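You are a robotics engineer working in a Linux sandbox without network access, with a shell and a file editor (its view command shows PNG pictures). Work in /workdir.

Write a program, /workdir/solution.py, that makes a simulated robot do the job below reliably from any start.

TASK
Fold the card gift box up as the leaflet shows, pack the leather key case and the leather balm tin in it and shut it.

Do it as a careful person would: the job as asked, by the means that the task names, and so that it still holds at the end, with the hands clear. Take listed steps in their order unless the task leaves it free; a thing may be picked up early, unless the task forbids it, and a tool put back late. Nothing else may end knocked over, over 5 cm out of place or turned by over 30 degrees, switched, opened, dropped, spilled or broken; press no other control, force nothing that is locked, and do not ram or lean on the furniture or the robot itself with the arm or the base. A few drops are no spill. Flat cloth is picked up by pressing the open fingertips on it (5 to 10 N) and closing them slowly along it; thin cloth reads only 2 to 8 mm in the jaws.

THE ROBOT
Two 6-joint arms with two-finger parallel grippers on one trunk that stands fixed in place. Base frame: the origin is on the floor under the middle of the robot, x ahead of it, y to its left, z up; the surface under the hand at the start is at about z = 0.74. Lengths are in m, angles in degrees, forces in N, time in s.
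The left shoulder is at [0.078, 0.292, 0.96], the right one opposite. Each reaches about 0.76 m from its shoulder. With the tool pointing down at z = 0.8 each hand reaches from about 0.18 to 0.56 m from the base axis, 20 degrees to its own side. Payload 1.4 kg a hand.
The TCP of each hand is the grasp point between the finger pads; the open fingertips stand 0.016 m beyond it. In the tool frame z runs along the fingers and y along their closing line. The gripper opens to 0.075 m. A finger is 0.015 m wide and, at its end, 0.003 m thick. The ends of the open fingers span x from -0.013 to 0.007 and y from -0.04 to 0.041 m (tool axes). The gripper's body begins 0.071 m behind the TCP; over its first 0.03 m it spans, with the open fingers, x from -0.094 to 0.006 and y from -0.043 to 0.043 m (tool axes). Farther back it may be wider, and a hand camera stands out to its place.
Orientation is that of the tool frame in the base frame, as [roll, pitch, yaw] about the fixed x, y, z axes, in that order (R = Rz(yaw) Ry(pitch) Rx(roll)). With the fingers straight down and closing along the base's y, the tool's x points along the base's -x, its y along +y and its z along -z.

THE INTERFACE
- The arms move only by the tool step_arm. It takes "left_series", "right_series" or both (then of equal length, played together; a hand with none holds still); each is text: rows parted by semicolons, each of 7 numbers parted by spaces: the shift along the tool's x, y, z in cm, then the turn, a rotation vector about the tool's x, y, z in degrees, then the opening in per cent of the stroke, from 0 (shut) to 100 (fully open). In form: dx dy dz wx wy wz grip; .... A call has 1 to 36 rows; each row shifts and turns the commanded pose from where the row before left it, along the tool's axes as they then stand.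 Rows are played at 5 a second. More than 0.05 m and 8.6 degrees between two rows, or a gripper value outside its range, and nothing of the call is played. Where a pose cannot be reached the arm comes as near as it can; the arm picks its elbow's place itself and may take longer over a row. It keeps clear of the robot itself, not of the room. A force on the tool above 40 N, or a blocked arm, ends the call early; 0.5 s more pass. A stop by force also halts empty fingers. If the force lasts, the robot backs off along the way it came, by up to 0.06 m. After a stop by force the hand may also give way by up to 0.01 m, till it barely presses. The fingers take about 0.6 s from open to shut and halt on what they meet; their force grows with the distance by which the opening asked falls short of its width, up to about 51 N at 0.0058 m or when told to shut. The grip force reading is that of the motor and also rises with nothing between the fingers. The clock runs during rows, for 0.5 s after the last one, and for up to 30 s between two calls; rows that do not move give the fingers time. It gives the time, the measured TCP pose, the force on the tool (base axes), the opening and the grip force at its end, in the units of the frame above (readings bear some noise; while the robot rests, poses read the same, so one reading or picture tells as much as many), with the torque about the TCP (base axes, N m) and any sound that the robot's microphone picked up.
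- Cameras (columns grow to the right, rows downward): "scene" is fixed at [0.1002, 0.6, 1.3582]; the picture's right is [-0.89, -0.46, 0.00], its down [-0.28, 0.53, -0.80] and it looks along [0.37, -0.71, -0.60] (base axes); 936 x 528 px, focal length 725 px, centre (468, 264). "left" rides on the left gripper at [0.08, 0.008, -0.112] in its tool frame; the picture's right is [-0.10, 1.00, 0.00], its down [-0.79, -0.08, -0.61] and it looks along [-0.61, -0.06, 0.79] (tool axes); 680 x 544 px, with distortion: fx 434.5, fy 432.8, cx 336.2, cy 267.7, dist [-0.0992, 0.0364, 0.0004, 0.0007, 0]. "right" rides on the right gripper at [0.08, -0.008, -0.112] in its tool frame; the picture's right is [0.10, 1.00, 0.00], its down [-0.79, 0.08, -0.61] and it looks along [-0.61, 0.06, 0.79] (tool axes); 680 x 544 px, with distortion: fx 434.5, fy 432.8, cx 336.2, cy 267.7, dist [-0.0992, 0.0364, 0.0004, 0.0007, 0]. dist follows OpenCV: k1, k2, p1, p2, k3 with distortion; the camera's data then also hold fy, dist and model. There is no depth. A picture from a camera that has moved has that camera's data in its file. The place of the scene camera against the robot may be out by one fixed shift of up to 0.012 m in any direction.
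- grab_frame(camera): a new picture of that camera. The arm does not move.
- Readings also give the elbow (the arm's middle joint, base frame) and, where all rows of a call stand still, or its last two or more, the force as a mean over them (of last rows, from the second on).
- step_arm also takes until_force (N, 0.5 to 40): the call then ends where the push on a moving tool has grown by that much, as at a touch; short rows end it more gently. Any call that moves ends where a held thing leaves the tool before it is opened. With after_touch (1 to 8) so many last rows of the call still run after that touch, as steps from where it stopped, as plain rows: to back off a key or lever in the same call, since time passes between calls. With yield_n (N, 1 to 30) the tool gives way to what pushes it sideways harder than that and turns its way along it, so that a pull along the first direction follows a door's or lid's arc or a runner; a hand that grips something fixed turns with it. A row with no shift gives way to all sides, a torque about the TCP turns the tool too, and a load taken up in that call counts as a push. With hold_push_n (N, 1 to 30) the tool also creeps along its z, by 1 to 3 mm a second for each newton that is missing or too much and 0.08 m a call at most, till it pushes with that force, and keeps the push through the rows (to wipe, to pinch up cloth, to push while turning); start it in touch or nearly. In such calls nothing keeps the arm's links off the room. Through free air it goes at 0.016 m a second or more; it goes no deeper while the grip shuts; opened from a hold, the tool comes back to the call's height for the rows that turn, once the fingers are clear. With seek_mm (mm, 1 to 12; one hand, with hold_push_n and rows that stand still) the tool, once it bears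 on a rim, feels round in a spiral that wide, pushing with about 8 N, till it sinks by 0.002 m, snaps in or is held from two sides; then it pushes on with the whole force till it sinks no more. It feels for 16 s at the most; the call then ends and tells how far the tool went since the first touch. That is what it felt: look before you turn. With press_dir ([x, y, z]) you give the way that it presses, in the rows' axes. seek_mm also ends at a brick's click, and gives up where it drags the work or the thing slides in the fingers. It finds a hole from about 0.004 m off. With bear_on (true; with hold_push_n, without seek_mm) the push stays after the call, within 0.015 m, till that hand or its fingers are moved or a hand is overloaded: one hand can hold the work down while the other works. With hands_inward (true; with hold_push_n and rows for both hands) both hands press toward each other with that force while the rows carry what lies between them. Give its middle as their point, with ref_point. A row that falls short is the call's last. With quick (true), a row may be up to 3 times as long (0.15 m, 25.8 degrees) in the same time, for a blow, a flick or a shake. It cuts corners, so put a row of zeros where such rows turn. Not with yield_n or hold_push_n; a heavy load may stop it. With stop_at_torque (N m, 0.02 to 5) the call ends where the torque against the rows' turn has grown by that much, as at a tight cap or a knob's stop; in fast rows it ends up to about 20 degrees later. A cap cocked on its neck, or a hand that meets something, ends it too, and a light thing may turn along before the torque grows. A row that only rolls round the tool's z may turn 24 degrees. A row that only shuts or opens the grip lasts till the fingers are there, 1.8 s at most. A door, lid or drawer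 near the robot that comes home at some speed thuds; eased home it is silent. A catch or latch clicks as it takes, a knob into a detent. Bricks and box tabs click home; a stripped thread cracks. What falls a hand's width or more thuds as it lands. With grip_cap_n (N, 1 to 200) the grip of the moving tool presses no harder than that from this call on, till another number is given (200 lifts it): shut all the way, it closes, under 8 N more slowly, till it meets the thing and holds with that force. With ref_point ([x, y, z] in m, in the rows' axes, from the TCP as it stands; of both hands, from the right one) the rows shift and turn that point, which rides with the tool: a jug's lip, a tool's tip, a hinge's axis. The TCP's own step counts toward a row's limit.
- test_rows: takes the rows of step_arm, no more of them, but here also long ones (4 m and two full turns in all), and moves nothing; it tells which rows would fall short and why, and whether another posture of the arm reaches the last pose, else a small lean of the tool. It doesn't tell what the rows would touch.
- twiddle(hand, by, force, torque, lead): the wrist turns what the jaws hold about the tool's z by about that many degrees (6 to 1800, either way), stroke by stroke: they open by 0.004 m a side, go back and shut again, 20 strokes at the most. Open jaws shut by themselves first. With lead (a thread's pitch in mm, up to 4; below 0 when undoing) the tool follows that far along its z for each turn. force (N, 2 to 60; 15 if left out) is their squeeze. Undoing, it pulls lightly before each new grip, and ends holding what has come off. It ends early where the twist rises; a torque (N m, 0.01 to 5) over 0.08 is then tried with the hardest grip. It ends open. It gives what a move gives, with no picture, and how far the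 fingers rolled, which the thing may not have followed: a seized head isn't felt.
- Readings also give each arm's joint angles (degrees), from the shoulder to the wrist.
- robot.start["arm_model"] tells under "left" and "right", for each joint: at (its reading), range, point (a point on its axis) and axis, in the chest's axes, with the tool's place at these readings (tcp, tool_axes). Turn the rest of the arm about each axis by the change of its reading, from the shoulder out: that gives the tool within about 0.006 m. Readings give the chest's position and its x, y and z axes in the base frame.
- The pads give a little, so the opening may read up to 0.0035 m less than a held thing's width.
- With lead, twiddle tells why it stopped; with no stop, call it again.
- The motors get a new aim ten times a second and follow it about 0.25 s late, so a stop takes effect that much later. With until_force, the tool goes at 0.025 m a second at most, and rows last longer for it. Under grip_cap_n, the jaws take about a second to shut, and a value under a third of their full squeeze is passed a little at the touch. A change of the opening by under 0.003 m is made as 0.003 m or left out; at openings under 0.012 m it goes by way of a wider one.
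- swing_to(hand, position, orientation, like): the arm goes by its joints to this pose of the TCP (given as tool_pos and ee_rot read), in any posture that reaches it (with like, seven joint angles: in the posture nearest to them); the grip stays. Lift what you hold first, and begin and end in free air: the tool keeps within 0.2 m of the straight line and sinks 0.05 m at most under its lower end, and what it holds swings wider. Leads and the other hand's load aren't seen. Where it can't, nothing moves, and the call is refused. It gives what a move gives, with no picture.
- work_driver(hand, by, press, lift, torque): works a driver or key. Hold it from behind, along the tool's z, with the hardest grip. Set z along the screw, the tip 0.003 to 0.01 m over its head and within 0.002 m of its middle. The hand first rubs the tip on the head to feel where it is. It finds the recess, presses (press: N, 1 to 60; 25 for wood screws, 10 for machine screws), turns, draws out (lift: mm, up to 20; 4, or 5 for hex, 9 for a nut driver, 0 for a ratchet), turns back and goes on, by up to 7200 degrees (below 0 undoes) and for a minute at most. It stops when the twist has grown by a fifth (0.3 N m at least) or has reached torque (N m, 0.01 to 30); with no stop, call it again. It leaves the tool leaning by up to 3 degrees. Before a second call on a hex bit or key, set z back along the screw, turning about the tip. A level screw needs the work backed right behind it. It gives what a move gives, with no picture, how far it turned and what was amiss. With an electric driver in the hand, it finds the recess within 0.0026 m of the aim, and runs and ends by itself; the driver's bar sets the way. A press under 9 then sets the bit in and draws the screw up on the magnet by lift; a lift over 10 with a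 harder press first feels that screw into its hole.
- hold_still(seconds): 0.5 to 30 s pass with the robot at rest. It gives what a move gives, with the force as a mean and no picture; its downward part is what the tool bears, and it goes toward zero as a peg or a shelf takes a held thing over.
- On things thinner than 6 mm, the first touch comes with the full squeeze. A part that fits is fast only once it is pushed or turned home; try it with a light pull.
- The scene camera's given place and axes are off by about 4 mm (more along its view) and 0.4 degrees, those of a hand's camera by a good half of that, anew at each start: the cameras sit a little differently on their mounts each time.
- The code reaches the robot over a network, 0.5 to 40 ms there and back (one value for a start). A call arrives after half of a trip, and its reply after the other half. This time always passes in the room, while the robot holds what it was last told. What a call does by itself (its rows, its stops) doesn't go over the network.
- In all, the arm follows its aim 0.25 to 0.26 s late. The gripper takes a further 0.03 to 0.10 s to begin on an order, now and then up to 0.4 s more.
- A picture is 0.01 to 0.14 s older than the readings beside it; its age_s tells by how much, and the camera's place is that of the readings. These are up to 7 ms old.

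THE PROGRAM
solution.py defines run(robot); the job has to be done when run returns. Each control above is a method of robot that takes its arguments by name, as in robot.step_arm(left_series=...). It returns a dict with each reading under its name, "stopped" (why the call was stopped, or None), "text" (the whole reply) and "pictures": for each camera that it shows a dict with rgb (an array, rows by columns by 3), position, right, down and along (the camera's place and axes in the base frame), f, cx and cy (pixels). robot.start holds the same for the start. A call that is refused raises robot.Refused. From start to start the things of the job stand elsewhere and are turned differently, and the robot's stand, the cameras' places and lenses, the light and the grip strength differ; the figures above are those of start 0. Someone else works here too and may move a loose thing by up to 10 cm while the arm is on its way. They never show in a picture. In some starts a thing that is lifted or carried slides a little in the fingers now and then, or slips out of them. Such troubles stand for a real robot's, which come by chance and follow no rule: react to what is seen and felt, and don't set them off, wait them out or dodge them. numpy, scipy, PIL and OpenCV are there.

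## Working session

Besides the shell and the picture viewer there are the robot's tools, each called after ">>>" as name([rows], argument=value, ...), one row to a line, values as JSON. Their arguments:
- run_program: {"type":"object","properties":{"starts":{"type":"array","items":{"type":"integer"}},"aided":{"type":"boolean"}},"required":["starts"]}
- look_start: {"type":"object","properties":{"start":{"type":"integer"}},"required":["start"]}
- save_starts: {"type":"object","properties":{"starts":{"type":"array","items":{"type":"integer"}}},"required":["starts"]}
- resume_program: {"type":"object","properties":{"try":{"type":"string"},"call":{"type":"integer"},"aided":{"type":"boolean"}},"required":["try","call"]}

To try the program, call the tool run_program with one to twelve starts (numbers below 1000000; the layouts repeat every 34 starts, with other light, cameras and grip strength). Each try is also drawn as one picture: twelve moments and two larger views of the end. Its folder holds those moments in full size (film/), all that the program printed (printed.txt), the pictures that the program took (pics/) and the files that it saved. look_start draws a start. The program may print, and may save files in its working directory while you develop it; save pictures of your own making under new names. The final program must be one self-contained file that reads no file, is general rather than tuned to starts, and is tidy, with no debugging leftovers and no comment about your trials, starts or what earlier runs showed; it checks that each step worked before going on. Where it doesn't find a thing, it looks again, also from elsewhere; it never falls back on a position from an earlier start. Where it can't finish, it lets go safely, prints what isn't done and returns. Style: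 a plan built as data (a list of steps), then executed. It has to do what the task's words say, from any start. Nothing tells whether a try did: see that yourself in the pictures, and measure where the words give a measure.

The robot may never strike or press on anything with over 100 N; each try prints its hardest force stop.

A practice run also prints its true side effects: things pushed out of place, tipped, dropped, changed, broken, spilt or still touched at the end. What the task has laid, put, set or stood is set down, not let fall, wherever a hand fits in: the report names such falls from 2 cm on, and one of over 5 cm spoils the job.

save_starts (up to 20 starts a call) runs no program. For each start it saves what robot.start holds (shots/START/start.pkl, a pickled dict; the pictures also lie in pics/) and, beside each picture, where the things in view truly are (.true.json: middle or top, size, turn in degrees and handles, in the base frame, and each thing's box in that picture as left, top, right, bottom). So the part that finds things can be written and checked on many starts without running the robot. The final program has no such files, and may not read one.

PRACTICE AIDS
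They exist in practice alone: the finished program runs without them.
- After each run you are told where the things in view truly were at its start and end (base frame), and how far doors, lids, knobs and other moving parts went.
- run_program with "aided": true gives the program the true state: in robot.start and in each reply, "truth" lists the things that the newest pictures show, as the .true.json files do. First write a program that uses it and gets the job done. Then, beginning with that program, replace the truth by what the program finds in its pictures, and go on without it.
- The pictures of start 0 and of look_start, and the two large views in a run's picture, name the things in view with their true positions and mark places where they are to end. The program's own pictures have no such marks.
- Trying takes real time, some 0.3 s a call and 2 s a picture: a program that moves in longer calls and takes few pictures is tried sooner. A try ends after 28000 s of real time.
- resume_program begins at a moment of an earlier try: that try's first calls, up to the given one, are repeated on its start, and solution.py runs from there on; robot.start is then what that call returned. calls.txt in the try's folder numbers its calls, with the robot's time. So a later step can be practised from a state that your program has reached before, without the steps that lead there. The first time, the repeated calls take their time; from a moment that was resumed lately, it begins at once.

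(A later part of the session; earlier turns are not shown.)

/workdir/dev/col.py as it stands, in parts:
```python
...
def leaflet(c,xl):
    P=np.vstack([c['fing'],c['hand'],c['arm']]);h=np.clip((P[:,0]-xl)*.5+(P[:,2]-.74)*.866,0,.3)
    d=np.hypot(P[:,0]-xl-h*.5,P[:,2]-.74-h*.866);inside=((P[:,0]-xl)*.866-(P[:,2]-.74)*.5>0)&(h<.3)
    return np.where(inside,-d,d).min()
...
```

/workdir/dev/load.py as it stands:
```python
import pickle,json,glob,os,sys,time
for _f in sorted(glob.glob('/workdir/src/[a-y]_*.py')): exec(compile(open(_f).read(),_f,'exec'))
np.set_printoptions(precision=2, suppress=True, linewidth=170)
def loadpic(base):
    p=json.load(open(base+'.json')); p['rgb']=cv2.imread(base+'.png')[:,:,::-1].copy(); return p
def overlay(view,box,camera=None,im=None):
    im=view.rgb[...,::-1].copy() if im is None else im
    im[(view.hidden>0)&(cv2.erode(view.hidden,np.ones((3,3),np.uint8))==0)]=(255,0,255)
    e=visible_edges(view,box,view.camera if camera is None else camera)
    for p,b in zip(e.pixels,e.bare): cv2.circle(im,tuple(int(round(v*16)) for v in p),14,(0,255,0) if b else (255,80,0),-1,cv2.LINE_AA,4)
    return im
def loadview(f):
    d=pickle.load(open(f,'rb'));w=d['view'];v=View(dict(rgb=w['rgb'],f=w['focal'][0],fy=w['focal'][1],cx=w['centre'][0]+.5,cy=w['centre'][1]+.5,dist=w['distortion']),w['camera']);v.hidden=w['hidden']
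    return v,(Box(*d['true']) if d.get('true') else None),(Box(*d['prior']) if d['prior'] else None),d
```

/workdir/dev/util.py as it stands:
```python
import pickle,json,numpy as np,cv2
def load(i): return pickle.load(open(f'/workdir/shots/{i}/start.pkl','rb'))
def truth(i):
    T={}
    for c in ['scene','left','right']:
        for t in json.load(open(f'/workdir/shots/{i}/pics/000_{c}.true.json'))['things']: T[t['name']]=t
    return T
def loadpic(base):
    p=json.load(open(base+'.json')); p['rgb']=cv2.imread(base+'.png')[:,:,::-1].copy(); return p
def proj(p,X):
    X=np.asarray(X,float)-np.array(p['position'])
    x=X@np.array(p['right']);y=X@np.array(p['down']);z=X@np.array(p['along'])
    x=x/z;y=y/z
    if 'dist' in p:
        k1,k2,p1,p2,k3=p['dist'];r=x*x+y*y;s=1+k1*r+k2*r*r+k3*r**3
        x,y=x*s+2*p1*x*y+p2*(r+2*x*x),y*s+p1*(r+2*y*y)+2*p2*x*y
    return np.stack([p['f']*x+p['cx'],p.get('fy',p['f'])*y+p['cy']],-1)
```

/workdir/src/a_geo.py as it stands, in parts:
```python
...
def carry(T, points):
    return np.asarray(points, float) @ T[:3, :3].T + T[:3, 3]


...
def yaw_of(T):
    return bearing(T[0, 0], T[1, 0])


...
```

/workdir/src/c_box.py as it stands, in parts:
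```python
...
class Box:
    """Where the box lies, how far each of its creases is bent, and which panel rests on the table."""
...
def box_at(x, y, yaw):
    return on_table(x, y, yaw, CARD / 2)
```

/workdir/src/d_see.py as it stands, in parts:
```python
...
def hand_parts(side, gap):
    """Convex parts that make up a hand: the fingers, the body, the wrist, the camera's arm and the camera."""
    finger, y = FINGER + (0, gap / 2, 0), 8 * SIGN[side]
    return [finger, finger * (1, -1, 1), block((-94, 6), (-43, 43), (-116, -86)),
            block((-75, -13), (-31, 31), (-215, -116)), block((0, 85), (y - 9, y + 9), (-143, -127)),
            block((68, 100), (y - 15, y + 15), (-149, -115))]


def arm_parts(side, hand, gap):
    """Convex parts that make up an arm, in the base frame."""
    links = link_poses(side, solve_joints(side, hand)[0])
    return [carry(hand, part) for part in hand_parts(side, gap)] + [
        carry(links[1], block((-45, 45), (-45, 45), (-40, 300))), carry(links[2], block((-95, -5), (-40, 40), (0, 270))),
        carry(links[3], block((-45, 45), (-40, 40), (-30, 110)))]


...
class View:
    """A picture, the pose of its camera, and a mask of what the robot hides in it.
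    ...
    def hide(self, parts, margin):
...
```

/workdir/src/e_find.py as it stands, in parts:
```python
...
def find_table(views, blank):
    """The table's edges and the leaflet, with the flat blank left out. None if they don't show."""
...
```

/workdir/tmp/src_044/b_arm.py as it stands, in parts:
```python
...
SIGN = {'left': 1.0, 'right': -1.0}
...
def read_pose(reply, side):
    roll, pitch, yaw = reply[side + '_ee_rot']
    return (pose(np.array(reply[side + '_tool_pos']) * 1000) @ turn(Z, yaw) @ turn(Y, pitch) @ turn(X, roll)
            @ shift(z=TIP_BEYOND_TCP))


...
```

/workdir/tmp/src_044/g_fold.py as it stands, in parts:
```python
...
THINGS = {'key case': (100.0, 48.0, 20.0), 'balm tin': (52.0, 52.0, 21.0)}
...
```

```bash
cd /workdir; ls runs; cut -c1-210 runs/023_start9/log.txt | head -70
```

```text
003_start7
004_start14
004_start7
004_start8
005_start7
006_start7
007_start7
008_start18
009_start18
010_start18
011_start18
012_start18
013_start18
014_start7
015_start18
016_start18
017_start18
018_start18
019_start9
020_start9
021_start9
022_start9
023_start9
024_start9
025_start9
026_start9
027_start9
028_start9
029_start9
030_start9
031_start9
032_start9
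033_start9
034_start9
035_start9
036_start9
037_start9
038_start9
039_start9
040_start9
041_start9
042_start9
043_start9
044_start9
045_start0
045_start10
045_start13
045_start2
045_start20
045_start23
045_start24
045_start26
045_start27
045_start3
045_start31
045_start6
   chose l [-82.   0.   0.] room 40
  40 took l tip[ 169.4 -257.1    0.3] aim[ 165.8 -258.     3.5] F[2.  0.7 0.2] g51.1 | 448.3 -57.6 148.3  
   chose l [134.   0.  -8.] room 21
  47 took l tip[  38.9 -287.7    7. ] aim[  39.3 -289.2    8.4] F[9.  2.3 1.1] g49.9 | 448.3 -57.6 148.3  
SAVED aside 50 t=105
   chose r [180  20   0] room 11
  52 look r 1.00 446.5 -58.1 148.1  | true 448.2 -57.8 148.3 
  56 pinched r tip[106.5   4.3  -0.1] aim[103.1   0.1   1.8] F[ 4.2  1.1 23.1] g67.1 | 446.2 -56.6 148.2  
  57 prised r tip[97.6  4.3 12.3] aim[108.5  -0.5  21.6] F[ 1.5 -0.5 19.9] g37.8 | 451.0 -60.8 148.0 s+=20 
  58 unrolled r tip[119.3   3.5   2.3] aim[123.   -0.4   3.2] F[ 0.5 -1.8 14.3] g64.4 | 451.0 -60.8 148.0 s+=20 
  59 gripped r tip[91.7  1.1 35. ] aim[94.1  1.9 29.5] F[2.1 7.6 5.8] g2.7 | 454.6 -62.0 147.0 s+=88 
  61 carried r tip[92.3  0.9 36.5] aim[99.9  1.5 35. ] F[-2.1 -3.3  1.9] g2.7 | 412.2 -25.6 149.9 s+=86 
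  62 bent r tip[61.8  1.3 19.1] aim[69.6  1.4 17.5] F[2.2 3.3 9.2] g2.7 | 412.2 -25.6 149.9 s+=144 fe+=-14 be+=-14 
  64 released r tip[94.2  0.1 86.7] aim[96.   0.3 84.9] F[-0.9 -1.1 -4. ] g40.2 | 404.2 -22.4 149.9 s+=86 fe+=-9 be+=-10 
  65 look r 0.86 400.6 -22.1 149.6 s+=89 | true 404.2 -22.4 149.9 s+=86
   chose r [ 0 10  0] room 14
  67 look r 0.92 401.2 -22.9 149.9  | true 404.2 -22.4 149.9 
  73 pinched r tip[-100.6    0.    -3. ] aim[-102.6   -0.5    1. ] F[-2.8 -0.2 18.6] g64.0 | 406.6 -24.0 149.7 s+=85 fe+=-9 be+=-10 
  74 prised r tip[-93.2   0.1   9.9] aim[-105.8    0.4   20.8] F[ 0.8  1.2 23.7] g37.1 | 403.0 -22.0 150.2 s+=85 fe+=-9 be+=-10 s-=14 
  75 unrolled r tip[-115.2   -1.2   -0.6] aim[-120.2    0.5    2.4] F[ 1.6  3.  12.6] g64.7 | 403.0 -22.0 150.2 s+=85 fe+=-9 be+=-10 s-=14 
  76 gripped r tip[-88.   -1.1  38.2] aim[-91.3   0.4  28.7] F[4.  6.4 4.5] g2.3 | 399.6 -20.8 150.7 s+=85 fe+=-9 be+=-10 s-=87 
  78 bent r tip[-54.2  -0.5  22.9] aim[-57.3   0.6  19.1] F[ 1.9  1.3 11. ] g3.5 | 400.6 -20.8 150.9 s+=85 fe+=-9 be+=-10 s-=142 fe-=-9 be-=-9 
  80 released r tip[-89.7   0.9  86.6] aim[-88.4   1.4  84.9] F[-1.1 -2.3 -0.9] g40.2 | 407.0 -23.0 150.2 s+=85 fe+=-9 be+=-10 s-=86 fe-=-11 be-=-11 
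  81 look r 0.67 403.1 -18.1 150.5 s-=84 | true 407.0 -23.0 150.2 s-=86
SAVED sides 81 t=175
   chose l [1 0 0 0] room 74
  84 carried l tip[89.5 -2.5 29.1] aim[85.7 -2.5 31.9] F[-1.3  2.  -0.7] g2.0 | 396.0 47.8 174.9 s+=85 fe+=-9 be+=-10 s-=86 fe-=-11 be-=-11 
   chose l [180   0] room 24
   chose l [0 0] room 59
  88 look l 0.99 395.6 48.6 174.6 s+=84 s-=89 | true 396.0 47.8 174.9 s+=85 s-=86
   chose r [ 380. -131.  743. -182.    0.] room 83 apart 14
  91 holding r tip[  0.2 182.1   0.1] aim[  0.3 180.1   1.5] F[-3.3 -2.8 16.4] g0.0 | 396.0 47.9 175.0 s+=85 fe+=-9 be+=-10 s-=86 fe-=-11 be-=-11 
  96 ear l tip[  96.3 -103.6   28.1] aim[  95.6 -103.    29.8] F[0.8 0.4 1.7] g2.0 | 396.0 47.9 175.0 s+=84 fe+=-10 be+=-10 s-=86 fe-=-11 be-=-11 
  97 turned l tip[ 70.7 -28.8  31.5] aim[ 70.6 -28.2  32.1] F[-0.7  0.9 -1.2] g2.0 | 396.0 47.9 175.0 s+=85 fe+=151 be+=-10 s-=86 fe-=-11 be-=-11 
  99 released l tip[ 56.9 -62.9 104.1] aim[ 55.7 -63.2 103.7] F[-4.4  1.4 -2.2] g30.0 | 396.0 47.9 175.0 s+=85 fe+=89 be+=-10 s-=86 fe-=-11 be-=-11 
  101 look l 0.88 395.1 47.5 174.3 s+=84 fe+=87 s-=89 | true 396.0 47.9 175.0 s+=85 fe+=89 s-=86
  106 ear l tip[ -95.2 -103.2   28.9] aim[ -96.2 -103.    29.8] F[ 0.7 -0.7  0.8] g2.0 | 396.0 48.0 174.8 s+=85 fe+=89 be+=-10 s-=86 fe-=-11 be-=-11 
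  107 turned l tip[-66.3 -32.9  31.6] aim[-70.7 -28.4  31.8] F[ 2.7 -2.5  0.4] g2.3 | 395.5 47.6 175.1 s+=85 fe+=89 be+=-10 s-=86 fe-=146 be-=-11 
  109 released l tip[-54.  -64.7 104. ] aim[-55.1 -63.5 103.2] F[ 2.3 -0.9 -1.8] g30.0 | 395.2 47.6 175.1 s+=85 fe+=89 be+=-10 s-=86 fe-=86 be-=-11 
  111 look l 0.84 395.9 50.1 175.1 s+=85 s-=89 fe-=91 | true 395.2 47.6 175.1 s+=85 s-=86 fe-=86
SAVED front ears 111 t=253
   chose l [1 0 0 0] room 75
  114 carried l tip[90.7 -2.8 29.6] aim[88.6  0.3 31.9] F[ 1.9 -7.5  1.2] g2.0 | 399.0 -49.4 190.3 s+=84 fe+=89 be+=-10 s-=86 fe-=86 be-=-11 
   chose r [180   0] room 44
   chose r [0 0] room 40
  118 look r 0.96 398.7 -49.0 190.4 s+=83 s-=89 | true 399.0 -49.4 190.3 s+=84 s-=86
   chose l [372.  98. 743.  87.  24.] room 63 apart 13
  121 holding l tip[   2.5 -153.     0.9] aim[  -0.  -150.     3.5] F[-0.6  4.9 14.7] g0.0 | 399.0 -49.4 190.3 s+=84 fe+=89 be+=-10 s-=86 fe-=86 be-=-11 
  126 ear r tip[ 96.  103.   29.3] aim[ 96.  103.   29.7] F[-0.3 -0.7  1.8] g2.0 | 399.0 -49.4 190.3 s+=84 fe+=89 be+=-9 s-=86 fe-=86 be-=-11 
  127 turned r tip[69.2 24.2 32.5] aim[70.7 28.2 32.2] F[-3.  -2.7 -1.1] g2.0 | 399.0 -49.4 190.3 fr=-2 in=1 s+=84 fe+=89 be+=152 s-=86 fe-=86 be-=-11 tilt1
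  129 released r tip[ 55.8  61.4 104.9] aim[ 56.3  63.2 103.9] F[ 0.7  0.9 -2.5] g30.0 | 399.0 -49.4 190.3 fr=-1 s+=84 fe+=89 be+=89 s-=86 fe-=86 be-=-11 
  131 look r 0.88 398.8 -47.7 190.4 s+=83 be+=90 s-=88 | true 399.0 -49.4 190.3 s+=84 be+=89 s-=86
  134 ear r tip[-96.1 102.1  29.3] aim[-96.7 102.7  29.8] F[-1.5 -0.4  0.9] g2.3 | 399.0 -49.4 190.3 fr=-1 s+=84 fe+=89 be+=89 s-=85 fe-=86 be-=-12 
  135 turned r tip[-67.9  27.3  32.1] aim[-70.2  28.2  31.9] F[2.3 0.5 0. ] g2.0 | 399.0 -49.4 190.3 s+=84 fe+=89 be+=89 s-=85 fe-=86 be-=149 
  137 released r tip[-54.6  62.4 104. ] aim[-54.5  63.2 103.3] F[ 4.2  1.  -1.2] g30.0 | 399.0 -49.4 190.3 s+=84 fe+=89 be+=89 s-=85 fe-=86 be-=87 
  139 look r 0.81 398.9 -49.9 190.1 s+=84 s-=88 be-=88 | true 399.0 -49.4 190.3 s+=84 s-=85 be-=87
SAVED back ears 139 t=330
```

```bash
cd /workdir; for r in 043 044; do echo "## $r"; sed 's/s+=.*ba=/ba=/' runs/${r}_start9/log.txt | cut -c1-240 | tail -32; done
```

```text
## 043
  278 roll20 l tip[  9.7 247.7   4.4] aim[  0.1 251.4  13. ] F[-1.3  4.3 23. ] g56.6/9 | 446.7 127.1 163.9 fr=89 to=88 in=91 ba=38 fl=31 s+=89 fe+=90 be+=87 w+=90 s-=89 fe-=90 be-=85 w-=95 tilt38
  280 roll30 l tip[ 10.3 245.5   7.6] aim[  0.  248.5  17.3] F[-4.   3.3 23.7] g51.9/8 | 446.7 127.1 163.9 fr=89 to=88 in=91 ba=38 fl=44 s+=89 fe+=90 be+=87 w+=90 s-=89 fe-=90 be-=85 w-=95 tilt38
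  282 roll40 l tip[  9.7 249.6   7.9] aim[ -0.3 246.9  20.8] F[ 0.   4.6 22.1] g41.3/7 | 447.9 128.9 163.7 fr=89 to=88 in=91 ba=38 fl=48 s+=89 fe+=90 be+=87 w+=90 s-=89 fe-=90 be-=85 w-=95 tilt38
  285 unrolled l tip[  1.5 271.1   0.9] aim[ -0.3 270.1   2.9] F[-2.3  1.4 12.7] g56.9/0 | 447.8 129.1 163.7 fr=89 to=88 in=91 ba=38 fl=16 s+=89 fe+=90 be+=87 w+=90 s-=89 fe-=90 be-=85 w-=95 tilt38
  286 gripped l tip[  1.4 242.9  34.7] aim[  0.1 245.2  23. ] F[-0.5 -0.1  3.2] g2.3/25 | 447.1 133.1 164.2 fr=89 to=88 in=91 ba=38 fl=87 s+=89 fe+=90 be+=87 w+=90 s-=89 fe-=90 be-=85 w-=95 tilt38
  289 bent l tip[  2.1 231.3  32.6] aim[ -0.  235.1  33.2] F[-6.3  4.   5.4] g2.3/24 | 447.1 133.1 164.2 fr=89 to=88 in=91 ba=38 fl=105 s+=89 fe+=90 be+=87 w+=90 s-=89 fe-=90 be-=85 w-=95 tilt38
  291 released l tip[  8.6 273.5  54.9] aim[-28.1 310.1  75.5] F[-4.3  5.3 -2.5] g39.8/0 | 427.3 164.8 164.0 fr=89 to=88 in=91 ba=38 fl=60 s+=89 fe+=90 be+=87 w+=90 s-=89 fe-=90 be-=85 w-=95 tilt38
  292 look l 0.04 445.5 136.8 166.9 fl=62 | true 427.3 164.8 164.0 fl=60
   chose l [180   0   0] room 15
  293 took wall l tip[  1.  -27.5  95.5] aim[ -0.8 -29.4  93. ] F[-4.5  2.8  0.8] g9.0/51 | 425.3 160.8 164.0 fr=90 to=88 in=93 ba=38 fl=60 s+=89 fe+=90 be+=87 w+=90 s-=89 fe-=90 be-=85 w-=95 tilt36
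  294 carried l tip[  1.8 -63.4  22.1] aim[ -0.2 -62.2  16. ] F[-5.4  2.2  1.7] g8.6/52 | 399.8 20.8 180.0 fr=90 to=87 in=94 ba=38 fl=60 s+=89 fe+=90 be+=87 w+=90 s-=89 fe-=90 be-=85 w-=95 
  296 look l 0.57 395.6 22.2 180.0 ba=39 li=-7 | true 399.8 20.8 180.0 ba=38
SAVED upright 296 t=609
  301 pinned l tip[  3.8 -64.2  47.2] aim[  0.  -61.6  54. ] F[ 0.4  1.9 16.6] g0.0/38 r tip[ 15.7 177.7  62.2] aim[ 15.  177.8  63.1] F[-0.8  1.   1.6] g0.0/39 | 399.8 21.2 180.0 fr=89 to=86 in=93 ba=38 fl=60 s+=89 fe+=90 be+=87 w+=90 s-=8
  302 swung l tip[  4.7 -63.6  47.2] aim[  0. -61.  54.] F[-1.7 -0.4 16.4] g0.0/39 r tip[16.  10.9 90.8] aim[15.   7.1 94.3] F[6.6 6.  1.4] g0.0/39 | 399.8 21.8 180.0 fr=90 to=88 in=91 ba=90 li=56 fl=60 s+=89 fe+=90 be+=90 w+=90 s-=89 fe-=9
SAVED swung 302 t=622
  306 ready l tip[ -0.1 -87.6  62.7] aim[ -0.3 -87.2  62. ] F[-3.5 -0.4 -0.6] g0.0/39 r tip[16.  14.8 88.3] aim[15.1 16.7 87.8] F[0.6 1.3 1.8] g0.0/40 | 399.8 35.6 180.2 fr=89 to=88 in=91 ba=90 li=56 fl=62 s+=89 fe+=90 be+=90 w+=90 s-=89 fe
SAVED ready 306 t=627
  307 horn-82 l tip[  1.6 -73.3  59.2] aim[ -0.2 -67.2  61. ] F[ 2.8 -3.8 -0.1] g0.0/39 r tip[16.  14.7 88.2] aim[15.1 16.7 87.8] F[-0.2  1.6  3.7] g0.0/40 | 399.8 35.6 180.2 fr=89 to=88 in=91 ba=90 li=56 fl=85 s+=89 fe+=90 be+=90 w+=90 s-=
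  308 horn-72 l tip[  1.8 -64.   58.8] aim[ -0.2 -57.4  61. ] F[-2.4 -1.9 -1.1] g0.0/40 r tip[15.9 14.9 88.2] aim[15.1 16.5 87.8] F[2.1 2.9 3.1] g0.0/40 | 399.8 35.4 180.2 fr=89 to=88 in=91 ba=90 li=56 fl=92 s+=89 fe+=90 be+=90 w+=90 s-=89 
  309 horn-62 l tip[  2.1 -54.1  55.2] aim[ -0.2 -47.4  61. ] F[ 2.8 -2.4 -1.8] g0.0/40 r tip[15.9 14.9 88.3] aim[15.1 16.5 87.8] F[1.9 3.7 4.7] g0.0/40 | 399.8 35.4 180.2 fr=89 to=88 in=91 ba=90 li=56 fl=102 s+=89 fe+=90 be+=90 w+=90 s-=89
  310 horn-54 l tip[  2.3 -45.4  54.6] aim[ -0.1 -39.4  61. ] F[-2.8 -1.2 -2.8] g0.0/40 r tip[16.1 14.8 88.7] aim[15.1 16.5 87.8] F[1.4 2.7 5.5] g0.0/39 | 399.8 35.4 180.2 fr=89 to=88 in=91 ba=90 li=55 fl=109 s+=89 fe+=90 be+=90 w+=90 s-=89
  312 lowered l tip[  2.  -39.7  54.7] aim[  0.6 -34.2  61. ] F[-3.1 -2.3 -2.3] g0.0/39 r tip[15.8 15.4 88.1] aim[15.9 16.3 76. ] F[3.9 7.  8.6] g0.0/39 | 400.6 40.6 180.3 fr=89 to=88 in=91 ba=90 li=54 fl=116 s+=89 fe+=90 be+=90 w+=90 s-=89
  314 away l tip[   0.6 -109.8  111.5] aim[   0.2 -110.2  110. ] F[ 0.7  0.4 -1.4] g0.0/40 r tip[16.1 11.8 82.4] aim[15.9 16.3 76. ] F[2.3 1.9 3.9] g0.0/39 | 400.6 40.6 180.3 fr=89 to=88 in=91 ba=90 li=61 fl=56 s+=89 fe+=90 be+=90 w+=90 s-=
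SAVED tucked 314 t=635
  315 press172 3 r tip[15.8  8.7 63.6] aim[15.9 13.1 64.8] F[3.1 2.2 2.6] g0.0/39 | 400.6 40.4 180.3 fr=89 to=88 in=91 ba=90 li=80 fl=56 s+=89 fe+=90 be+=90 w+=90 s-=89 fe-=90 be-=90 w-=95 
  316 press180 4 r tip[15.7  8.5 59.2] aim[15.9 12.  54.5] F[1.5 1.2 6.3] g0.0/40 | 400.6 40.4 180.3 fr=89 to=88 in=91 ba=90 li=84 fl=47 s+=89 fe+=90 be+=90 w+=90 s-=89 fe-=90 be-=90 w-=95 
  317 press183 10 r tip[15.8  9.5 55.1] aim[15.9 12.  50.6] F[ 2.4  1.1 14.1] g0.0/40 | 400.6 40.4 180.3 fr=89 to=88 in=91 ba=90 li=86 fl=29 s+=89 fe+=90 be+=90 w+=90 s-=89 fe-=90 be-=90 w-=95 
SAVED pressed 318 t=644
  319 off r tip[15.6 19.  82. ] aim[15.5 21.9 80.6] F[ 0.3  1.3 -1.7] g0.0/39 | 400.4 50.2 179.9 fr=89 to=88 in=91 ba=84 li=68 fl=46 s+=89 fe+=90 be+=89 w+=90 s-=89 fe-=90 be-=89 w-=95 
  320 off r tip[15.6 19.  82. ] aim[15.5 21.9 80.6] F[ 0.3  1.3 -1.7] g0.0/39 | 400.4 50.2 179.9 fr=89 to=88 in=91 ba=84 li=68 fl=46 s+=89 fe+=90 be+=89 w+=90 s-=89 fe-=90 be-=89 w-=95 
  322 later r tip[15.7 20.3 83.3] aim[15.9 23.3 80.6] F[-0.9 -0.1 -0.5] g0.0/39 | 400.8 51.6 179.8 fr=89 to=88 in=91 ba=84 li=67 fl=46 s+=89 fe+=90 be+=89 w+=90 s-=89 fe-=90 be-=89 w-=95 
## 044
  303 low l tip[  4.2 -63.4  47.2] aim[  0. -61.  54.] F[-1.9  0.4 14.9] g0.0/39 r tip[15.7  9.9 85.7] aim[15.   1.9 87.8] F[1.3 4.3 3. ] g0.0/40 | 399.8 21.8 180.0 fr=89 to=88 in=91 ba=90 li=60 fl=59 s+=89 fe+=90 be+=90 w+=90 s-=89 fe-=90 
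  306 settled l tip[  4.3 -63.2  47.2] aim[  0.  -60.8  54. ] F[-1.5 -0.4 15.6] g0.0/39 r tip[16.   9.1 85.6] aim[15.   2.1 87.8] F[4.2 8.9 5.4] g0.0/39 | 399.8 22.0 180.0 fr=89 to=88 in=91 ba=90 li=60 fl=59 s+=89 fe+=90 be+=90 w+=90 s-=89 
  311 look l 0.40 395.4 29.4 179.4 li=54 fl=61 | true 400.6 42.0 179.9 li=55 fl=71
  311 ready l tip[  1.6 -83.3  60.6] aim[  1.  -81.8  60. ] F[-1.6  0.2 -0.6] g0.0/39 r tip[16.4 13.3 89.9] aim[15.7 22.2 87.8] F[4.4 4.  2.7] g0.0/40 | 400.6 42.0 179.9 fr=89 to=88 in=91 ba=90 li=55 fl=71 s+=89 fe+=90 be+=90 w+=90 s-=89 fe
SAVED ready 311 t=632
  312 horn l tip[  0.6 -56.3  56.9] aim[  0.2 -53.4  60. ] F[ 3.3 -3.7 -1.8] g0.0/40 r tip[16.  12.6 89.1] aim[15.7 22.8 87.8] F[0.7 3.  3.7] g0.0/40 | 400.6 42.6 179.7 fr=89 to=88 in=91 ba=90 li=56 fl=94 s+=89 fe+=90 be+=90 w+=90 s-=89 fe-
  314 horn l tip[  0.2 -52.6  59.6] aim[  0.2 -51.6  60. ] F[ 3.2 -5.5 -2.4] g0.0/39 r tip[16.6 13.4 90.6] aim[15.7 24.6 87.8] F[-1.2  3.3  4.3] g0.0/39 | 400.6 44.4 179.7 fr=89 to=88 in=91 ba=90 li=54 fl=98 s+=89 fe+=90 be+=90 w+=90 s-=89 
  315 lowered l tip[  0.8 -33.5  59.7] aim[  1.9 -32.4  60. ] F[ 0.8 -4.4 -3.5] g0.0/40 r tip[16.4 14.6 89.8] aim[16.7 17.5 73.6] F[ 3.8  9.1 11.6] g0.0/39 | 402.4 63.6 179.7 fr=89 to=88 in=91 ba=90 li=53 fl=125 s+=89 fe+=90 be+=90 w+=90 s-
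  318 lowered l tip[  2.7 -46.6  57.1] aim[  3.  -37.2  60. ] F[-7.1 -4.8 -3.9] g0.0/39 r tip[16.4 11.  68.3] aim[17.4 12.8 73.6] F[-0.2  6.8 13.9] g0.0/39 | 403.2 58.8 179.2 fr=89 to=88 in=91 ba=86 li=78 fl=113 s+=89 fe+=90 be+=89 w+=90 s-
  320 away l tip[   1.9 -113.8  114.7] aim[   1.9 -115.2  110. ] F[ 6.8  1.5 -1.1] g0.0/39 r tip[15.8  6.9 53.5] aim[15.9 10.7 73.6] F[1.3 1.4 5.4] g0.0/39 | 401.6 56.8 179.4 fr=89 to=88 in=91 ba=88 li=93 fl=87 s+=89 fe+=90 be+=90 w+=90 s-=
SAVED tucked 320 t=642
  321 press172 3 r tip[15.4  4.4 50.4] aim[15.9  8.6 64.8] F[1.1 3.5 7.5] g0.0/39 | 401.6 56.8 179.4 fr=89 to=88 in=91 ba=90 li=93 fl=88 s+=90 fe+=90 be+=90 w+=90 s-=90 fe-=90 be-=90 w-=95 
  322 press180 4 r tip[15.3  4.4 49.7] aim[15.9  7.6 54.5] F[ 1.7  4.6 11.7] g0.0/39 | 401.6 57.0 179.4 fr=89 to=88 in=91 ba=90 li=93 fl=88 s+=90 fe+=90 be+=90 w+=90 s-=90 fe-=90 be-=90 w-=95 
  323 press183 10 r tip[16.4  4.6 47.8] aim[15.9  7.6 50.6] F[-2.2  2.8 19.2] g0.0/39 | 401.6 57.0 179.4 fr=89 to=88 in=91 ba=90 li=93 fl=88 s+=90 fe+=90 be+=90 w+=90 s-=90 fe-=90 be-=90 w-=95 
SAVED pressed 324 t=650
  325 off r tip[17.6  7.6 63.4] aim[16.4 11.8 80.6] F[ 4.   3.  -1.8] g0.0/39 | 402.2 61.2 179.2 fr=89 to=88 in=91 ba=88 li=95 fl=85 s+=90 fe+=90 be+=90 w+=90 s-=90 fe-=90 be-=90 w-=95 
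  326 off r tip[17.6  7.6 63.4] aim[16.4 11.8 80.6] F[ 4.   3.  -1.8] g0.0/39 | 402.2 61.2 179.2 fr=89 to=88 in=91 ba=88 li=95 fl=85 s+=90 fe+=90 be+=90 w+=90 s-=90 fe-=90 be-=90 w-=95 
  328 later r tip[18.1  6.5 64.4] aim[16.4 11.8 80.6] F[ 0.2  0.4 -1. ] g0.0/39 | 402.2 61.2 179.2 fr=89 to=88 in=91 ba=88 li=95 fl=85 s+=90 fe+=90 be+=90 w+=90 s-=90 fe-=90 be-=90 w-=95 
```

View /workdir/start0/pics/000_scene.png

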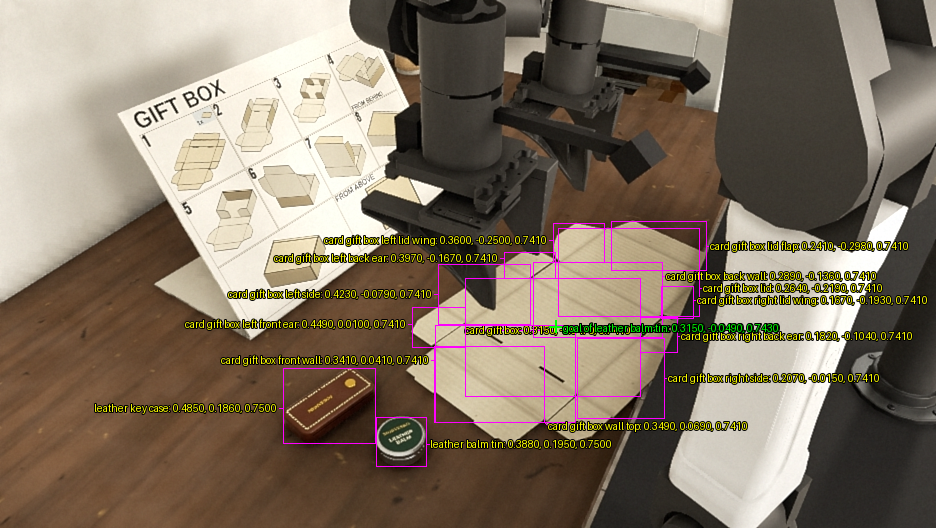

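```bash
cd /workdir; cat tmp/t.py | head -40; python3 - <<'E'
import sys;sys.path.insert(0,'dev')
from util import *
T=truth(9)
for k,v in T.items():
    if 'gift box ' not in k: print(k,{a:b for a,b in v.items() if a!='box'})
E
```

```text
exec(open('/workdir/dev/load.py').read())
sys.path.insert(0,'/workdir/dev');import util
for s in (0,2,3,6,10,13,20,23,24,26,27,31):
    V=[loadview(f) for f in sorted(glob.glob(f'runs/045_start{s}/views/*'))];t=V[0][1];V=[v[0] for v in V];t0=time.time()
    pts=plan_points(6);sc=best_match([pale_plan(V,pts)],pts,(330,blank_weights),range(0,360,6))[0]
    b=find_blank(V);t1=time.time();tb0=find_table(V,b)
    fits=[fit_box(v,b,(.01,.01),(15,5),{},FAR_SEARCH) for v in V]
    print(s,'%.2f'%sc,untwist(inv(t.place)@b.place)[[0,1,5]],np.array([f.share for f in fits]),'%.1fs'%(t1-t0))
    W=[]
    for v,f in zip(V,fits):
        if f.share>.9: v.camera=t.place@inv(b.place)@f.camera;W.append(v)
    tb=find_table(W,t)
    for x in(tb0,tb): print('    table',x and(int(x.near),int(x.left),x.leaflet[:2,3],round(yaw_of(x.leaflet))))
    T=util.truth(s)
    for n in THINGS:
        th=T['leather '+n];P=on_table(*np.array(th['centre'][:2])*1000,th['yaw']);t0=time.time()
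        R=[find_thing(v,n,tb or tb0) for v in W]
        print('    ',n,*['%.2f:%.0f/%.0f'%(sc,norm((U-P)[:2,3]),wrap(2*(yaw_of(U)-yaw_of(P)))/2*(n[0]=='k')) for sc,U in R],'%.1fs'%((time.time()-t0)/len(W)))
card gift box {'name': 'card gift box', 'centre': [0.448, -0.058, 0.741], 'size': [0.173, 0.133, 0.003], 'yaw': 148.0, 'tilt': 0, 'foot_top_z': [0.74, 0.743]}
leather key case {'name': 'leather key case', 'centre': [0.567, 0.209, 0.75], 'size': [0.1, 0.048, 0.02], 'yaw': -21.0, 'tilt': 0, 'foot_top_z': [0.74, 0.76]}
leather balm tin {'name': 'leather balm tin', 'centre': [0.443, 0.249, 0.75], 'size': [0.052, 0.052, 0.021], 'yaw': -82.0, 'tilt': 0, 'foot_top_z': [0.74, 0.761]}
```

```bash
cd /workdir; cat tmp/tr.py; for r in 035 037 038; do echo "## $r"; sed 's/ fe+=.*//' runs/${r}_start9/log.txt | cut -c1-230 | grep -v roll | head -24; done
```

```text
exec(open('/workdir/dev/load.py').read())
tb=Table(250,620,on_table(690,-64,0));tin=on_table(360,380)
C={'023':{52:(),65:(),67:('side+',),81:('side-',),88:('side+','side-'),101:('front ear+',),111:('front ear-',),118:('side+','side-'),131:('back ear+',),139:('back ear-',)},'029':{156:('front',)},'035':{191:('front',)},'037':{211:('back',),215:('back',),218:('wing+',),240:('wing+',)},'038':{242:('wing-',),265:('wing-',),268:('flap',),292:('flap',),296:('back','lid')},'043':{292:('flap',),296:('back','lid')},'044':{311:('lid','flap'),320:('lid',),328:('lid',)}}
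rng=np.random.default_rng(1);out=[]
for r,D in C.items():
  for c,names in D.items():
    v,t,p,d=loadview(f'runs/{r}_start9/views/{c:03d}.pkl');S=Silhouette(v,tb,tin);res=[]
    for k in range(3):
        e=rng.normal(size=3)*(10,10,3)*(1+(k==2));pr=t.at(t.place@shift(e[0],e[1])@turn(Z,e[2])).bent({n:max(0,t.angles[n]+rng.normal()*12) for n in names})
        t0=time.time();f=track_box(v,S,pr,(10,3),dict.fromkeys(names,12));dt=time.time()-t0
        m=carry(inv(t.place),t.corners().mean(0))*(1,1,0);dd=carry(inv(t.place)@f.box.place,m)-m
        res.append('%5.1f %5.1f %4.1f '%(dd[0],dd[1],wrap(yaw_of(f.box.place)-yaw_of(t.place)))+' '.join('%3.0f'%(f.box.angles[n]-t.angles[n]) for n in names)+' m%.2f'%S.misfit(f.box))
    print(r,c,names,' | '.join(res),'true m%.2f share%.2f'%(S.misfit(t),f.share),'%.1fs'%dt)
    im=overlay(v,f.box);cv2.putText(im,f'{r}/{c}',(5,25),0,.9,(0,255,255),2);out.append(cv2.resize(im,None,fx=.48,fy=.48,interpolation=cv2.INTER_AREA))
out+=[out[0]*0]*(30-len(out));cv2.imwrite('tmp/a.png',np.vstack([np.hstack(out[k:k+6]) for k in range(0,30,6)]))
## 035
  173 cap l tip[  1.8 -64.2  18.9] aim[  0.2 -64.   12.4] F[-0.5 -0.1  3.7] g8.6/29 | 402.6 -31.6 179.7 fr=90 to=70 in=110 s+=88
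  174 drag14 l tip[  1.7 -64.7  15.1] aim[  0.2 -64.    2.4] F[-0.5  0.7 18.8] g8.6/29 | 402.6 -31.6 179.7 fr=90 to=70 in=110 s+=88
  175 drag20 l tip[  1.9 -64.9  13.7] aim[  0.2 -64.    2.4] F[ 1.3  0.1 23.2] g8.6/29 | 402.6 -31.6 179.7 fr=90 to=71 in=109 s+=88
  176 drag25 l tip[  3.5 -65.9  11.5] aim[  0.2 -64.    2.4] F[ 1.2 -0.4 28. ] g9.0/29 | 402.6 -31.6 179.7 fr=90 to=73 in=108 s+=88
  177 drag30 l tip[  5.2 -67.1   6.2] aim[  0.2 -64.    2.4] F[-0.4  0.8 30.4] g9.0/30 | 402.6 -31.6 179.7 fr=90 to=78 in=102 s+=89
  178 squeezed l tip[  1.6 -64.3  17.1] aim[  0.2 -64.    2.4] F[ 1.5 -0.6  6. ] g9.0/30 | 402.6 -31.6 179.7 fr=90 to=79 in=101 s+=89
  179 gap30 l tip[  0.2 -63.3   8. ] aim[  0.2 -64.    2.4] F[ 1.4 -0.9  2.8] g29.6/0 | 402.6 -31.6 179.7 fr=90 to=79 in=100 s+=89
  180 up l tip[  0.4 -65.1  73. ] aim[  0.2 -64.   72.4] F[ 3.3 -2.1 -1. ] g74.9/0 | 402.6 -31.6 179.7 fr=90 to=79 in=100 s+=89
   TEXT 187 heard: click, click
  187 press12 l tip[  2.4 -64.   51.6] aim[  0.2 -62.   55.5] F[ 0.9 -0.4 11.7] g0.0/34 | 402.8 -31.6 179.8 fr=90 to=81 in=98 s+=89
  188 press28 l tip[  4.6 -65.   46.1] aim[  0.2 -62.   55.5] F[-0.7  1.2 25.1] g0.0/34 | 402.8 -31.6 179.8 fr=90 to=89 in=90 s+=89
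  189 free l tip[  0.7 -62.2  98.5] aim[  0.2 -61.8  95.5] F[ 0.9 -0.4 -2.1] g0.0/33 r tip[10.2 47.9 -3.8] aim[ 0.5 44.2  4.8] F[ 0.1  0.8 27.6] g0.0/35 | 402.8 -31.4 179.8 fr=89 to=90 in=89 s+=89
  190 free l tip[  0.7 -61.9  98.2] aim[  0.2 -61.8  95.5] F[ 0.6 -0.4 -1.8] g0.0/34 r tip[ 0.3 88.5 60.3] aim[ 0.6 91.  56.9] F[-5.8 -0.8 -2.3] g0.0/36 | 402.8 -31.4 179.8 fr=89 to=90 in=89 s+=89
  191 look r 0.38 400.5 -28.7 180.9 fr=81 to=81 in=89 | true 402.8 -31.4 179.8 fr=89 to=90 in=89
SAVED front 191 t=427
## 037
   chose r [0 0 0] room 23
   chose l [180  12   0] room 24
  194 took wall l tip[  1.7 -66.8  13.9] aim[  0. -64.  16.] F[-1.   1.4  1.2] g8.6/51 | 402.8 -32.4 179.8 fr=90 to=90 in=91 s+=89
  195 carried l tip[  2.5 -65.9  14.2] aim[ -1.2 -65.8  16. ] F[-5.   4.3 -1.9] g8.6/51 | 398.8 7.2 180.0 fr=90 to=90 in=91 s+=89
  197 rocked l tip[  3.2 -55.7   8.2] aim[ -0.7 -52.6  13.6] F[-0.2 -0.9  0.8] g8.6/51 r tip[  1.1 245.8 208.8] aim[  1.2 247.  210.1] F[ 3.5 -1.8 -0.4] g0.0/35 | 399.6 35.6 180.4 fr=90 to=90 in=91 ba=-1 s+=89
  201 under l tip[  2.8 -55.3  12. ] aim[  2.9 -54.2  13.6] F[ 0.1 -0.2 -1.9] g8.6/51 r tip[  5.1  77.7 120.4] aim[  4.6  77.6 120.9] F[-0.4  1.5  1.7] g0.0/36 | 403.6 34.0 180.7 fr=90 to=90 in=91 ba=-1 s+=89
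  203 raising l tip[  3.8 -62.   12.4] aim[ -0.8 -60.3  15.9] F[-0.9 -2.8  0.2] g8.6/51 r tip[  4.1  75.9 105.7] aim[  2.   76.6 105.9] F[3.9 1.4 1.8] g0.0/36 | 400.4 23.2 181.2 fr=90 to=91 in=90 ba=20 li=7 s+=89
  205 raising l tip[  4.4 -65.2  12.9] aim[  0.1 -64.5  16.7] F[ 4.4 -7.1  3.9] g8.6/51 r tip[ 4.7 76.4 76.1] aim[ 2.5 75.8 75. ] F[2.1 4.7 0.7] g0.0/35 | 401.2 13.8 181.0 fr=90 to=90 in=90 ba=50 li=2 s+=89
  207 raising l tip[  3.8 -62.8  13.3] aim[  0.1 -63.4  16. ] F[ 2.  -6.9  5.9] g8.6/51 r tip[ 4.7 65.8 38.2] aim[ 2.3 68.8 37.6] F[5.7 6.4 0.1] g0.0/35 | 401.2 9.6 181.0 fr=90 to=90 in=91 ba=90 li=2 s+=89
  211 look l 0.45 397.9 12.3 180.3 ba=54 | true 400.2 8.8 180.8 ba=43 li=1
  212 carried l tip[  3.2 -21.4 100.3] aim[  1.9 -22.4 100.7] F[ 1.5 -1.2 -0.2] g8.6/50 | 440.0 127.5 164.4 fr=90 to=90 in=91 ba=42 li=1 s+=89
  215 look l 0.61 436.6 135.6 163.6 ba=43 | true 440.0 127.5 164.4 ba=41
SAVED tipped 215 t=468
   chose r [180  20   0] room 21
  218 look r 0.57 439.7 132.1 164.1  | true 440.0 127.5 164.4 
  222 pinched r tip[101.4 198.8  -2.5] aim[ 96.9 195.    2.4] F[ 5.8  1.5 25.7] g59.3/14 | 440.0 127.5 164.4 fr=89 to=88 in=91 ba=41 s+=89
  234 gripped r tip[ 91.  195.8  36.7] aim[ 88.4 197.5  23.7] F[ 1.9  4.1 13.9] g2.7/45 | 446.2 128.5 164.5 fr=89 to=88 in=91 ba=40 s+=89
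  237 bent r tip[ 56.7 199.8   8.8] aim[ 52.2 197.4  10.3] F[4.9 1.7 6.3] g6.6/3 | 445.3 128.4 164.3 fr=89 to=88 in=91 ba=40 s+=89
  239 released r tip[ 73.9 191.5  85.4] aim[ 75.4 192.6  85.2] F[ 0.4 -0.4 -2. ] g40.2/0 | 438.8 125.5 164.2 fr=89 to=88 in=91 ba=39 li=-1 s+=89
  240 look r 0.44 445.5 137.9 162.8 w+=96 | true 438.8 125.5 164.2 w+=91
SAVED wing+ 240 t=513
## 038
   chose r [ 0 10  0] room 22
  242 look r 0.61 438.0 126.3 164.1 w-=3 | true 438.8 125.5 164.2 
  247 pinched r tip[-90.7 196.7  -4.5] aim[-94.5 195.1   0.1] F[-3.9 -1.4 23.6] g56.6/14 | 440.6 124.8 164.4 fr=89 to=88 in=91 ba=39 s+=89
  259 gripped r tip[-94.7 193.5  30.6] aim[-84.5 196.2  21.4] F[-7.8 -4.7  4.5] g6.2/21 | 436.6 126.8 164.4 fr=89 to=88 in=91 ba=39 s+=89
  262 bent r tip[-45.6 194.3   5.8] aim[-46.5 197.6   7.3] F[-0.7  0.4  7.9] g8.2/1 | 442.0 127.0 164.5 fr=89 to=88 in=91 ba=38 s+=89
  264 released r tip[-69.2 196.1  84.9] aim[-70.4 200.2  83.7] F[-0.3  1.4 -2.4] g40.2/0 | 447.9 127.9 163.7 fr=89 to=88 in=91 ba=38 s+=89
  265 look r 0.57 444.9 130.7 164.0 w-=95 | true 447.9 127.9 163.7 w-=95
SAVED wing- 265 t=554
   chose l [ 0 10  0] room 27
  268 look l 0.72 448.4 129.2 163.7 fl=3 | true 447.9 127.9 163.7 
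  274 pinched l tip[  5.1 254.9  -3.8] aim[ -0.  254.3   1.6] F[ 2.3  0.  21.9] g58.1/10 | 447.2 127.4 163.8 fr=89 to=88 in=91 ba=38 s+=89
  286 gripped l tip[  2.2 242.8  34.4] aim[ -0.1 247.   23. ] F[ 3.5 -1.6  5.2] g2.0/51 | 445.3 135.5 164.7 fr=89 to=88 in=91 ba=39 fl=88 s+=89
  289 bent l tip[  3.7 211.8   8.7] aim[  0.8 212.9  14.7] F[-0.8  0.4  5.2] g5.9/3 | 450.9 131.3 163.3 fr=89 to=88 in=91 ba=39 fl=153 s+=89
  291 released l tip[  0.7 244.6  86.1] aim[  1.9 245.6  85.4] F[10.6 -7.2 -1.2] g40.2/0 | 449.2 132.0 164.1 fr=89 to=88 in=91 ba=39 fl=88 s+=89
  292 look l 0.47 445.4 132.3 163.9 fl=91 | true 449.2 132.0 164.1 fl=88
SAVED flap 292 t=603
   chose l [180  12   0] room 42
  293 took wall l tip[  2.4 -28.3  92.6] aim[  0.1 -28.5  93.6] F[0.7 0.1 0.9] g8.6/51 | 448.2 128.0 164.1 fr=90 to=88 in=93 ba=39 fl=88 s+=89
  294 carried l tip[  2.9 -64.2  16.3] aim[ -0.8 -64.8  16. ] F[-4.2  2.8  0. ] g8.6/51 | 399.2 18.2 180.0 fr=90 to=87 in=93 ba=39 fl=88 s+=89
  296 look l 0.64 396.4 20.8 179.9 ba=41 li=-5 | true 399.2 18.2 180.0 ba=39
SAVED upright 296 t=613
```

```bash
cd /workdir; cat > tmp/lay.py <<'E'
exec(open('/workdir/dev/load.py').read())
sys.path.insert(0,'/workdir/dev');import util
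out={}
for s in range(34):
    T=util.truth(s);b=T['card gift box'];box=Box(box_at(*np.array(b['centre'][:2])*1000,b['yaw']))
    st=util.load(s);v=View(st['pictures']['scene']);
    for side in SIGN: v.hide(arm_parts(side,read_pose(st,side),75),10)
    V=[v]
    for side in SIGN:
        w=View(st['pictures'][side]);w.hide([carry(read_pose(st,side),p) for p in hand_parts(side,75)[:3]],12);o='left' if side=='right' else 'right';w.hide(arm_parts(o,read_pose(st,o),75),15)
    tb=find_table(V,box)
    th={n:(*np.array(T['leather '+n]['centre'][:2])*1000,T['leather '+n]['yaw']) for n in THINGS if 'leather '+n in T}
    out[s]=dict(box=(*box.place[:2,3],b['yaw']),table=tb and (float(tb.near),float(tb.left),*tb.leaflet[:2,3],yaw_of(tb.leaflet)),things=th)
    print(s,np.round(out[s]['box']),tb and np.round(out[s]['table']),{k[-3:]:tuple(int(x) for x in v) for k,v in th.items()})
pickle.dump(out,open('tmp/lay.pkl','wb'))
E
python3 tmp/lay.py
```

```text
0 [315. -47. 164.] [184. 344. 616. -68.  -8.] {'ase': (485, 186, -106), 'tin': (388, 195, -122)}
1 [355. -43. 174.] [ 236.  164.  632. -180.  -10.] {'ase': (516, 162, -24), 'tin': (388, 188, -76)}
2 [ 433. -108.  141.] [ 272.  548.  692. -184.    2.] {'ase': (572, 154, 80), 'tin': (470, 189, -113)}
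3 [ 349.  -44. -152.] [ 188.  448.  592. -128.    2.] {'ase': (488, 270, 83), 'tin': (357, 184, -100)}
4 [ 479. -181.  177.] [ 320.  232.  716. -248.   14.] {'ase': (637, 129, 115), 'tin': (508, 139, -89)}
5 [ 455. -190. -179.] [ 280.  436.  668. -212.    4.] {'ase': (583, 0, -119), 'tin': (459, 41, -61)}
6 [ 493. -204. -149.] [ 332.  248.  756. -256.    8.] {'ase': (638, 17, 158), 'tin': (477, 91, -96)}
7 [ 377.  -43. -177.] [192. 596. 612. -40.  18.] {'ase': (469, 227, -172), 'tin': (362, 222, -115)}
8 [ 407.  -38. -170.] [228. 504. 608. -72.   4.] {'ase': (516, 215, 30), 'tin': (405, 184, -80)}
9 [448. -58. 148.] [284. 376. 684. -64.  -4.] {'ase': (567, 209, -21), 'tin': (443, 249, -82)}
10 [ 483.   36. -177.] [348. 444. 760. -84. -14.] {'ase': (642, 298, -112), 'tin': (507, 284, -108)}
11 [ 439.   47. -161.] [232. 408. 672. -20. -14.] {'ase': (531, 297, -107), 'tin': (407, 284, -59)}
12 [437.  -6. 168.] [292. 640. 692.  -4.   4.] {'ase': (585, 298, -43), 'tin': (480, 270, -121)}
13 [ 479.  -77. -177.] [ 288.  600.  688. -152.    6.] {'ase': (576, 225, 139), 'tin': (473, 246, -63)}
14 [ 431.  -70. -174.] [ 216.  464.  592. -152.    2.] {'ase': (534, 201, 120), 'tin': (417, 195, -72)}
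15 [ 460. -148. -153.] [232. 164. 640. -44.  12.] {'ase': (514, 144, 115), 'tin': (392, 195, -76)}
16 [350. -60. 157.] [204. 596. 596. -52.   4.] {'ase': (453, 205, 30), 'tin': (350, 193, -74)}
17 [435.  -8. 175.] [276. 564. 660. -32.   0.] {'ase': (573, 260, -68), 'tin': (423, 246, -89)}
18 [ 475.  -43. -175.] [280. 396. 720. -32.  14.] {'ase': (587, 223, 161), 'tin': (428, 226, -55)}
19 [ 429. -101. -150.] [276. 260. 680. -92.   2.] {'ase': (566, 169, -83), 'tin': (430, 129, -94)}
20 [ 326. -162.  147.] [ 192.  276.  572. -228.    2.] {'ase': (457, 83, 175), 'tin': (341, 88, -109)}
21 [ 390. -143.  158.] [256. 544. 644. -68.  -6.] {'ase': (486, 190, -92), 'tin': (388, 190, -87)}
22 [ 458. -222. -155.] [ 284.  232.  676. -276.   -8.] {'ase': (590, 88, -56), 'tin': (489, 77, -74)}
23 [363. -88.   9.] [180. 652. 616. -64.  18.] {'ase': (464, 281, -162), 'tin': (325, 278, -61)}
24 [ 500. -179. -156.] [ 340.  220.  736. -268.  -10.] {'ase': (592, 123, -72), 'tin': (492, 94, -81)}
25 [490. -78. 150.] [ 328.  316.  752. -116.   16.] {'ase': (626, 160, 65), 'tin': (534, 166, -91)}
26 [ 467. -198.  -12.] [ 344.  176.  728. -168.   -6.] {'ase': (637, 137, -71), 'tin': (533, 134, -120)}
27 [520. -66. 163.] [ 384.  412.  800. -152.  -14.] {'ase': (639, 240, 111), 'tin': (544, 222, -114)}
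28 [ 472. -182.  174.] [ 216.  464.  636. -160.   -6.] {'ase': (536, 63, -62), 'tin': (375, 83, -66)}
29 [ 470. -132. -159.] [ 280.  116.  672. -240.   -2.] {'ase': (592, 126, 42), 'tin': (436, 123, -103)}
30 [ 457. -190.  178.] [ 228.  452.  620. -264.   -2.] {'ase': (535, 77, -108), 'tin': (436, 61, -97)}
31 [ 534. -169.  173.] [ 340.  396.  768. -156.  -14.] {'ase': (633, 62, 161), 'tin': (471, 56, -90)}
32 [ 344.  -29. -177.] [176. 616. 612. -68.   8.] {'ase': (478, 202, 31), 'tin': (321, 215, -77)}
33 [ 495. -111. -174.] [340. 532. 704.   0.  10.] {'ase': (617, 165, -92), 'tin': (510, 128, -72)}
```

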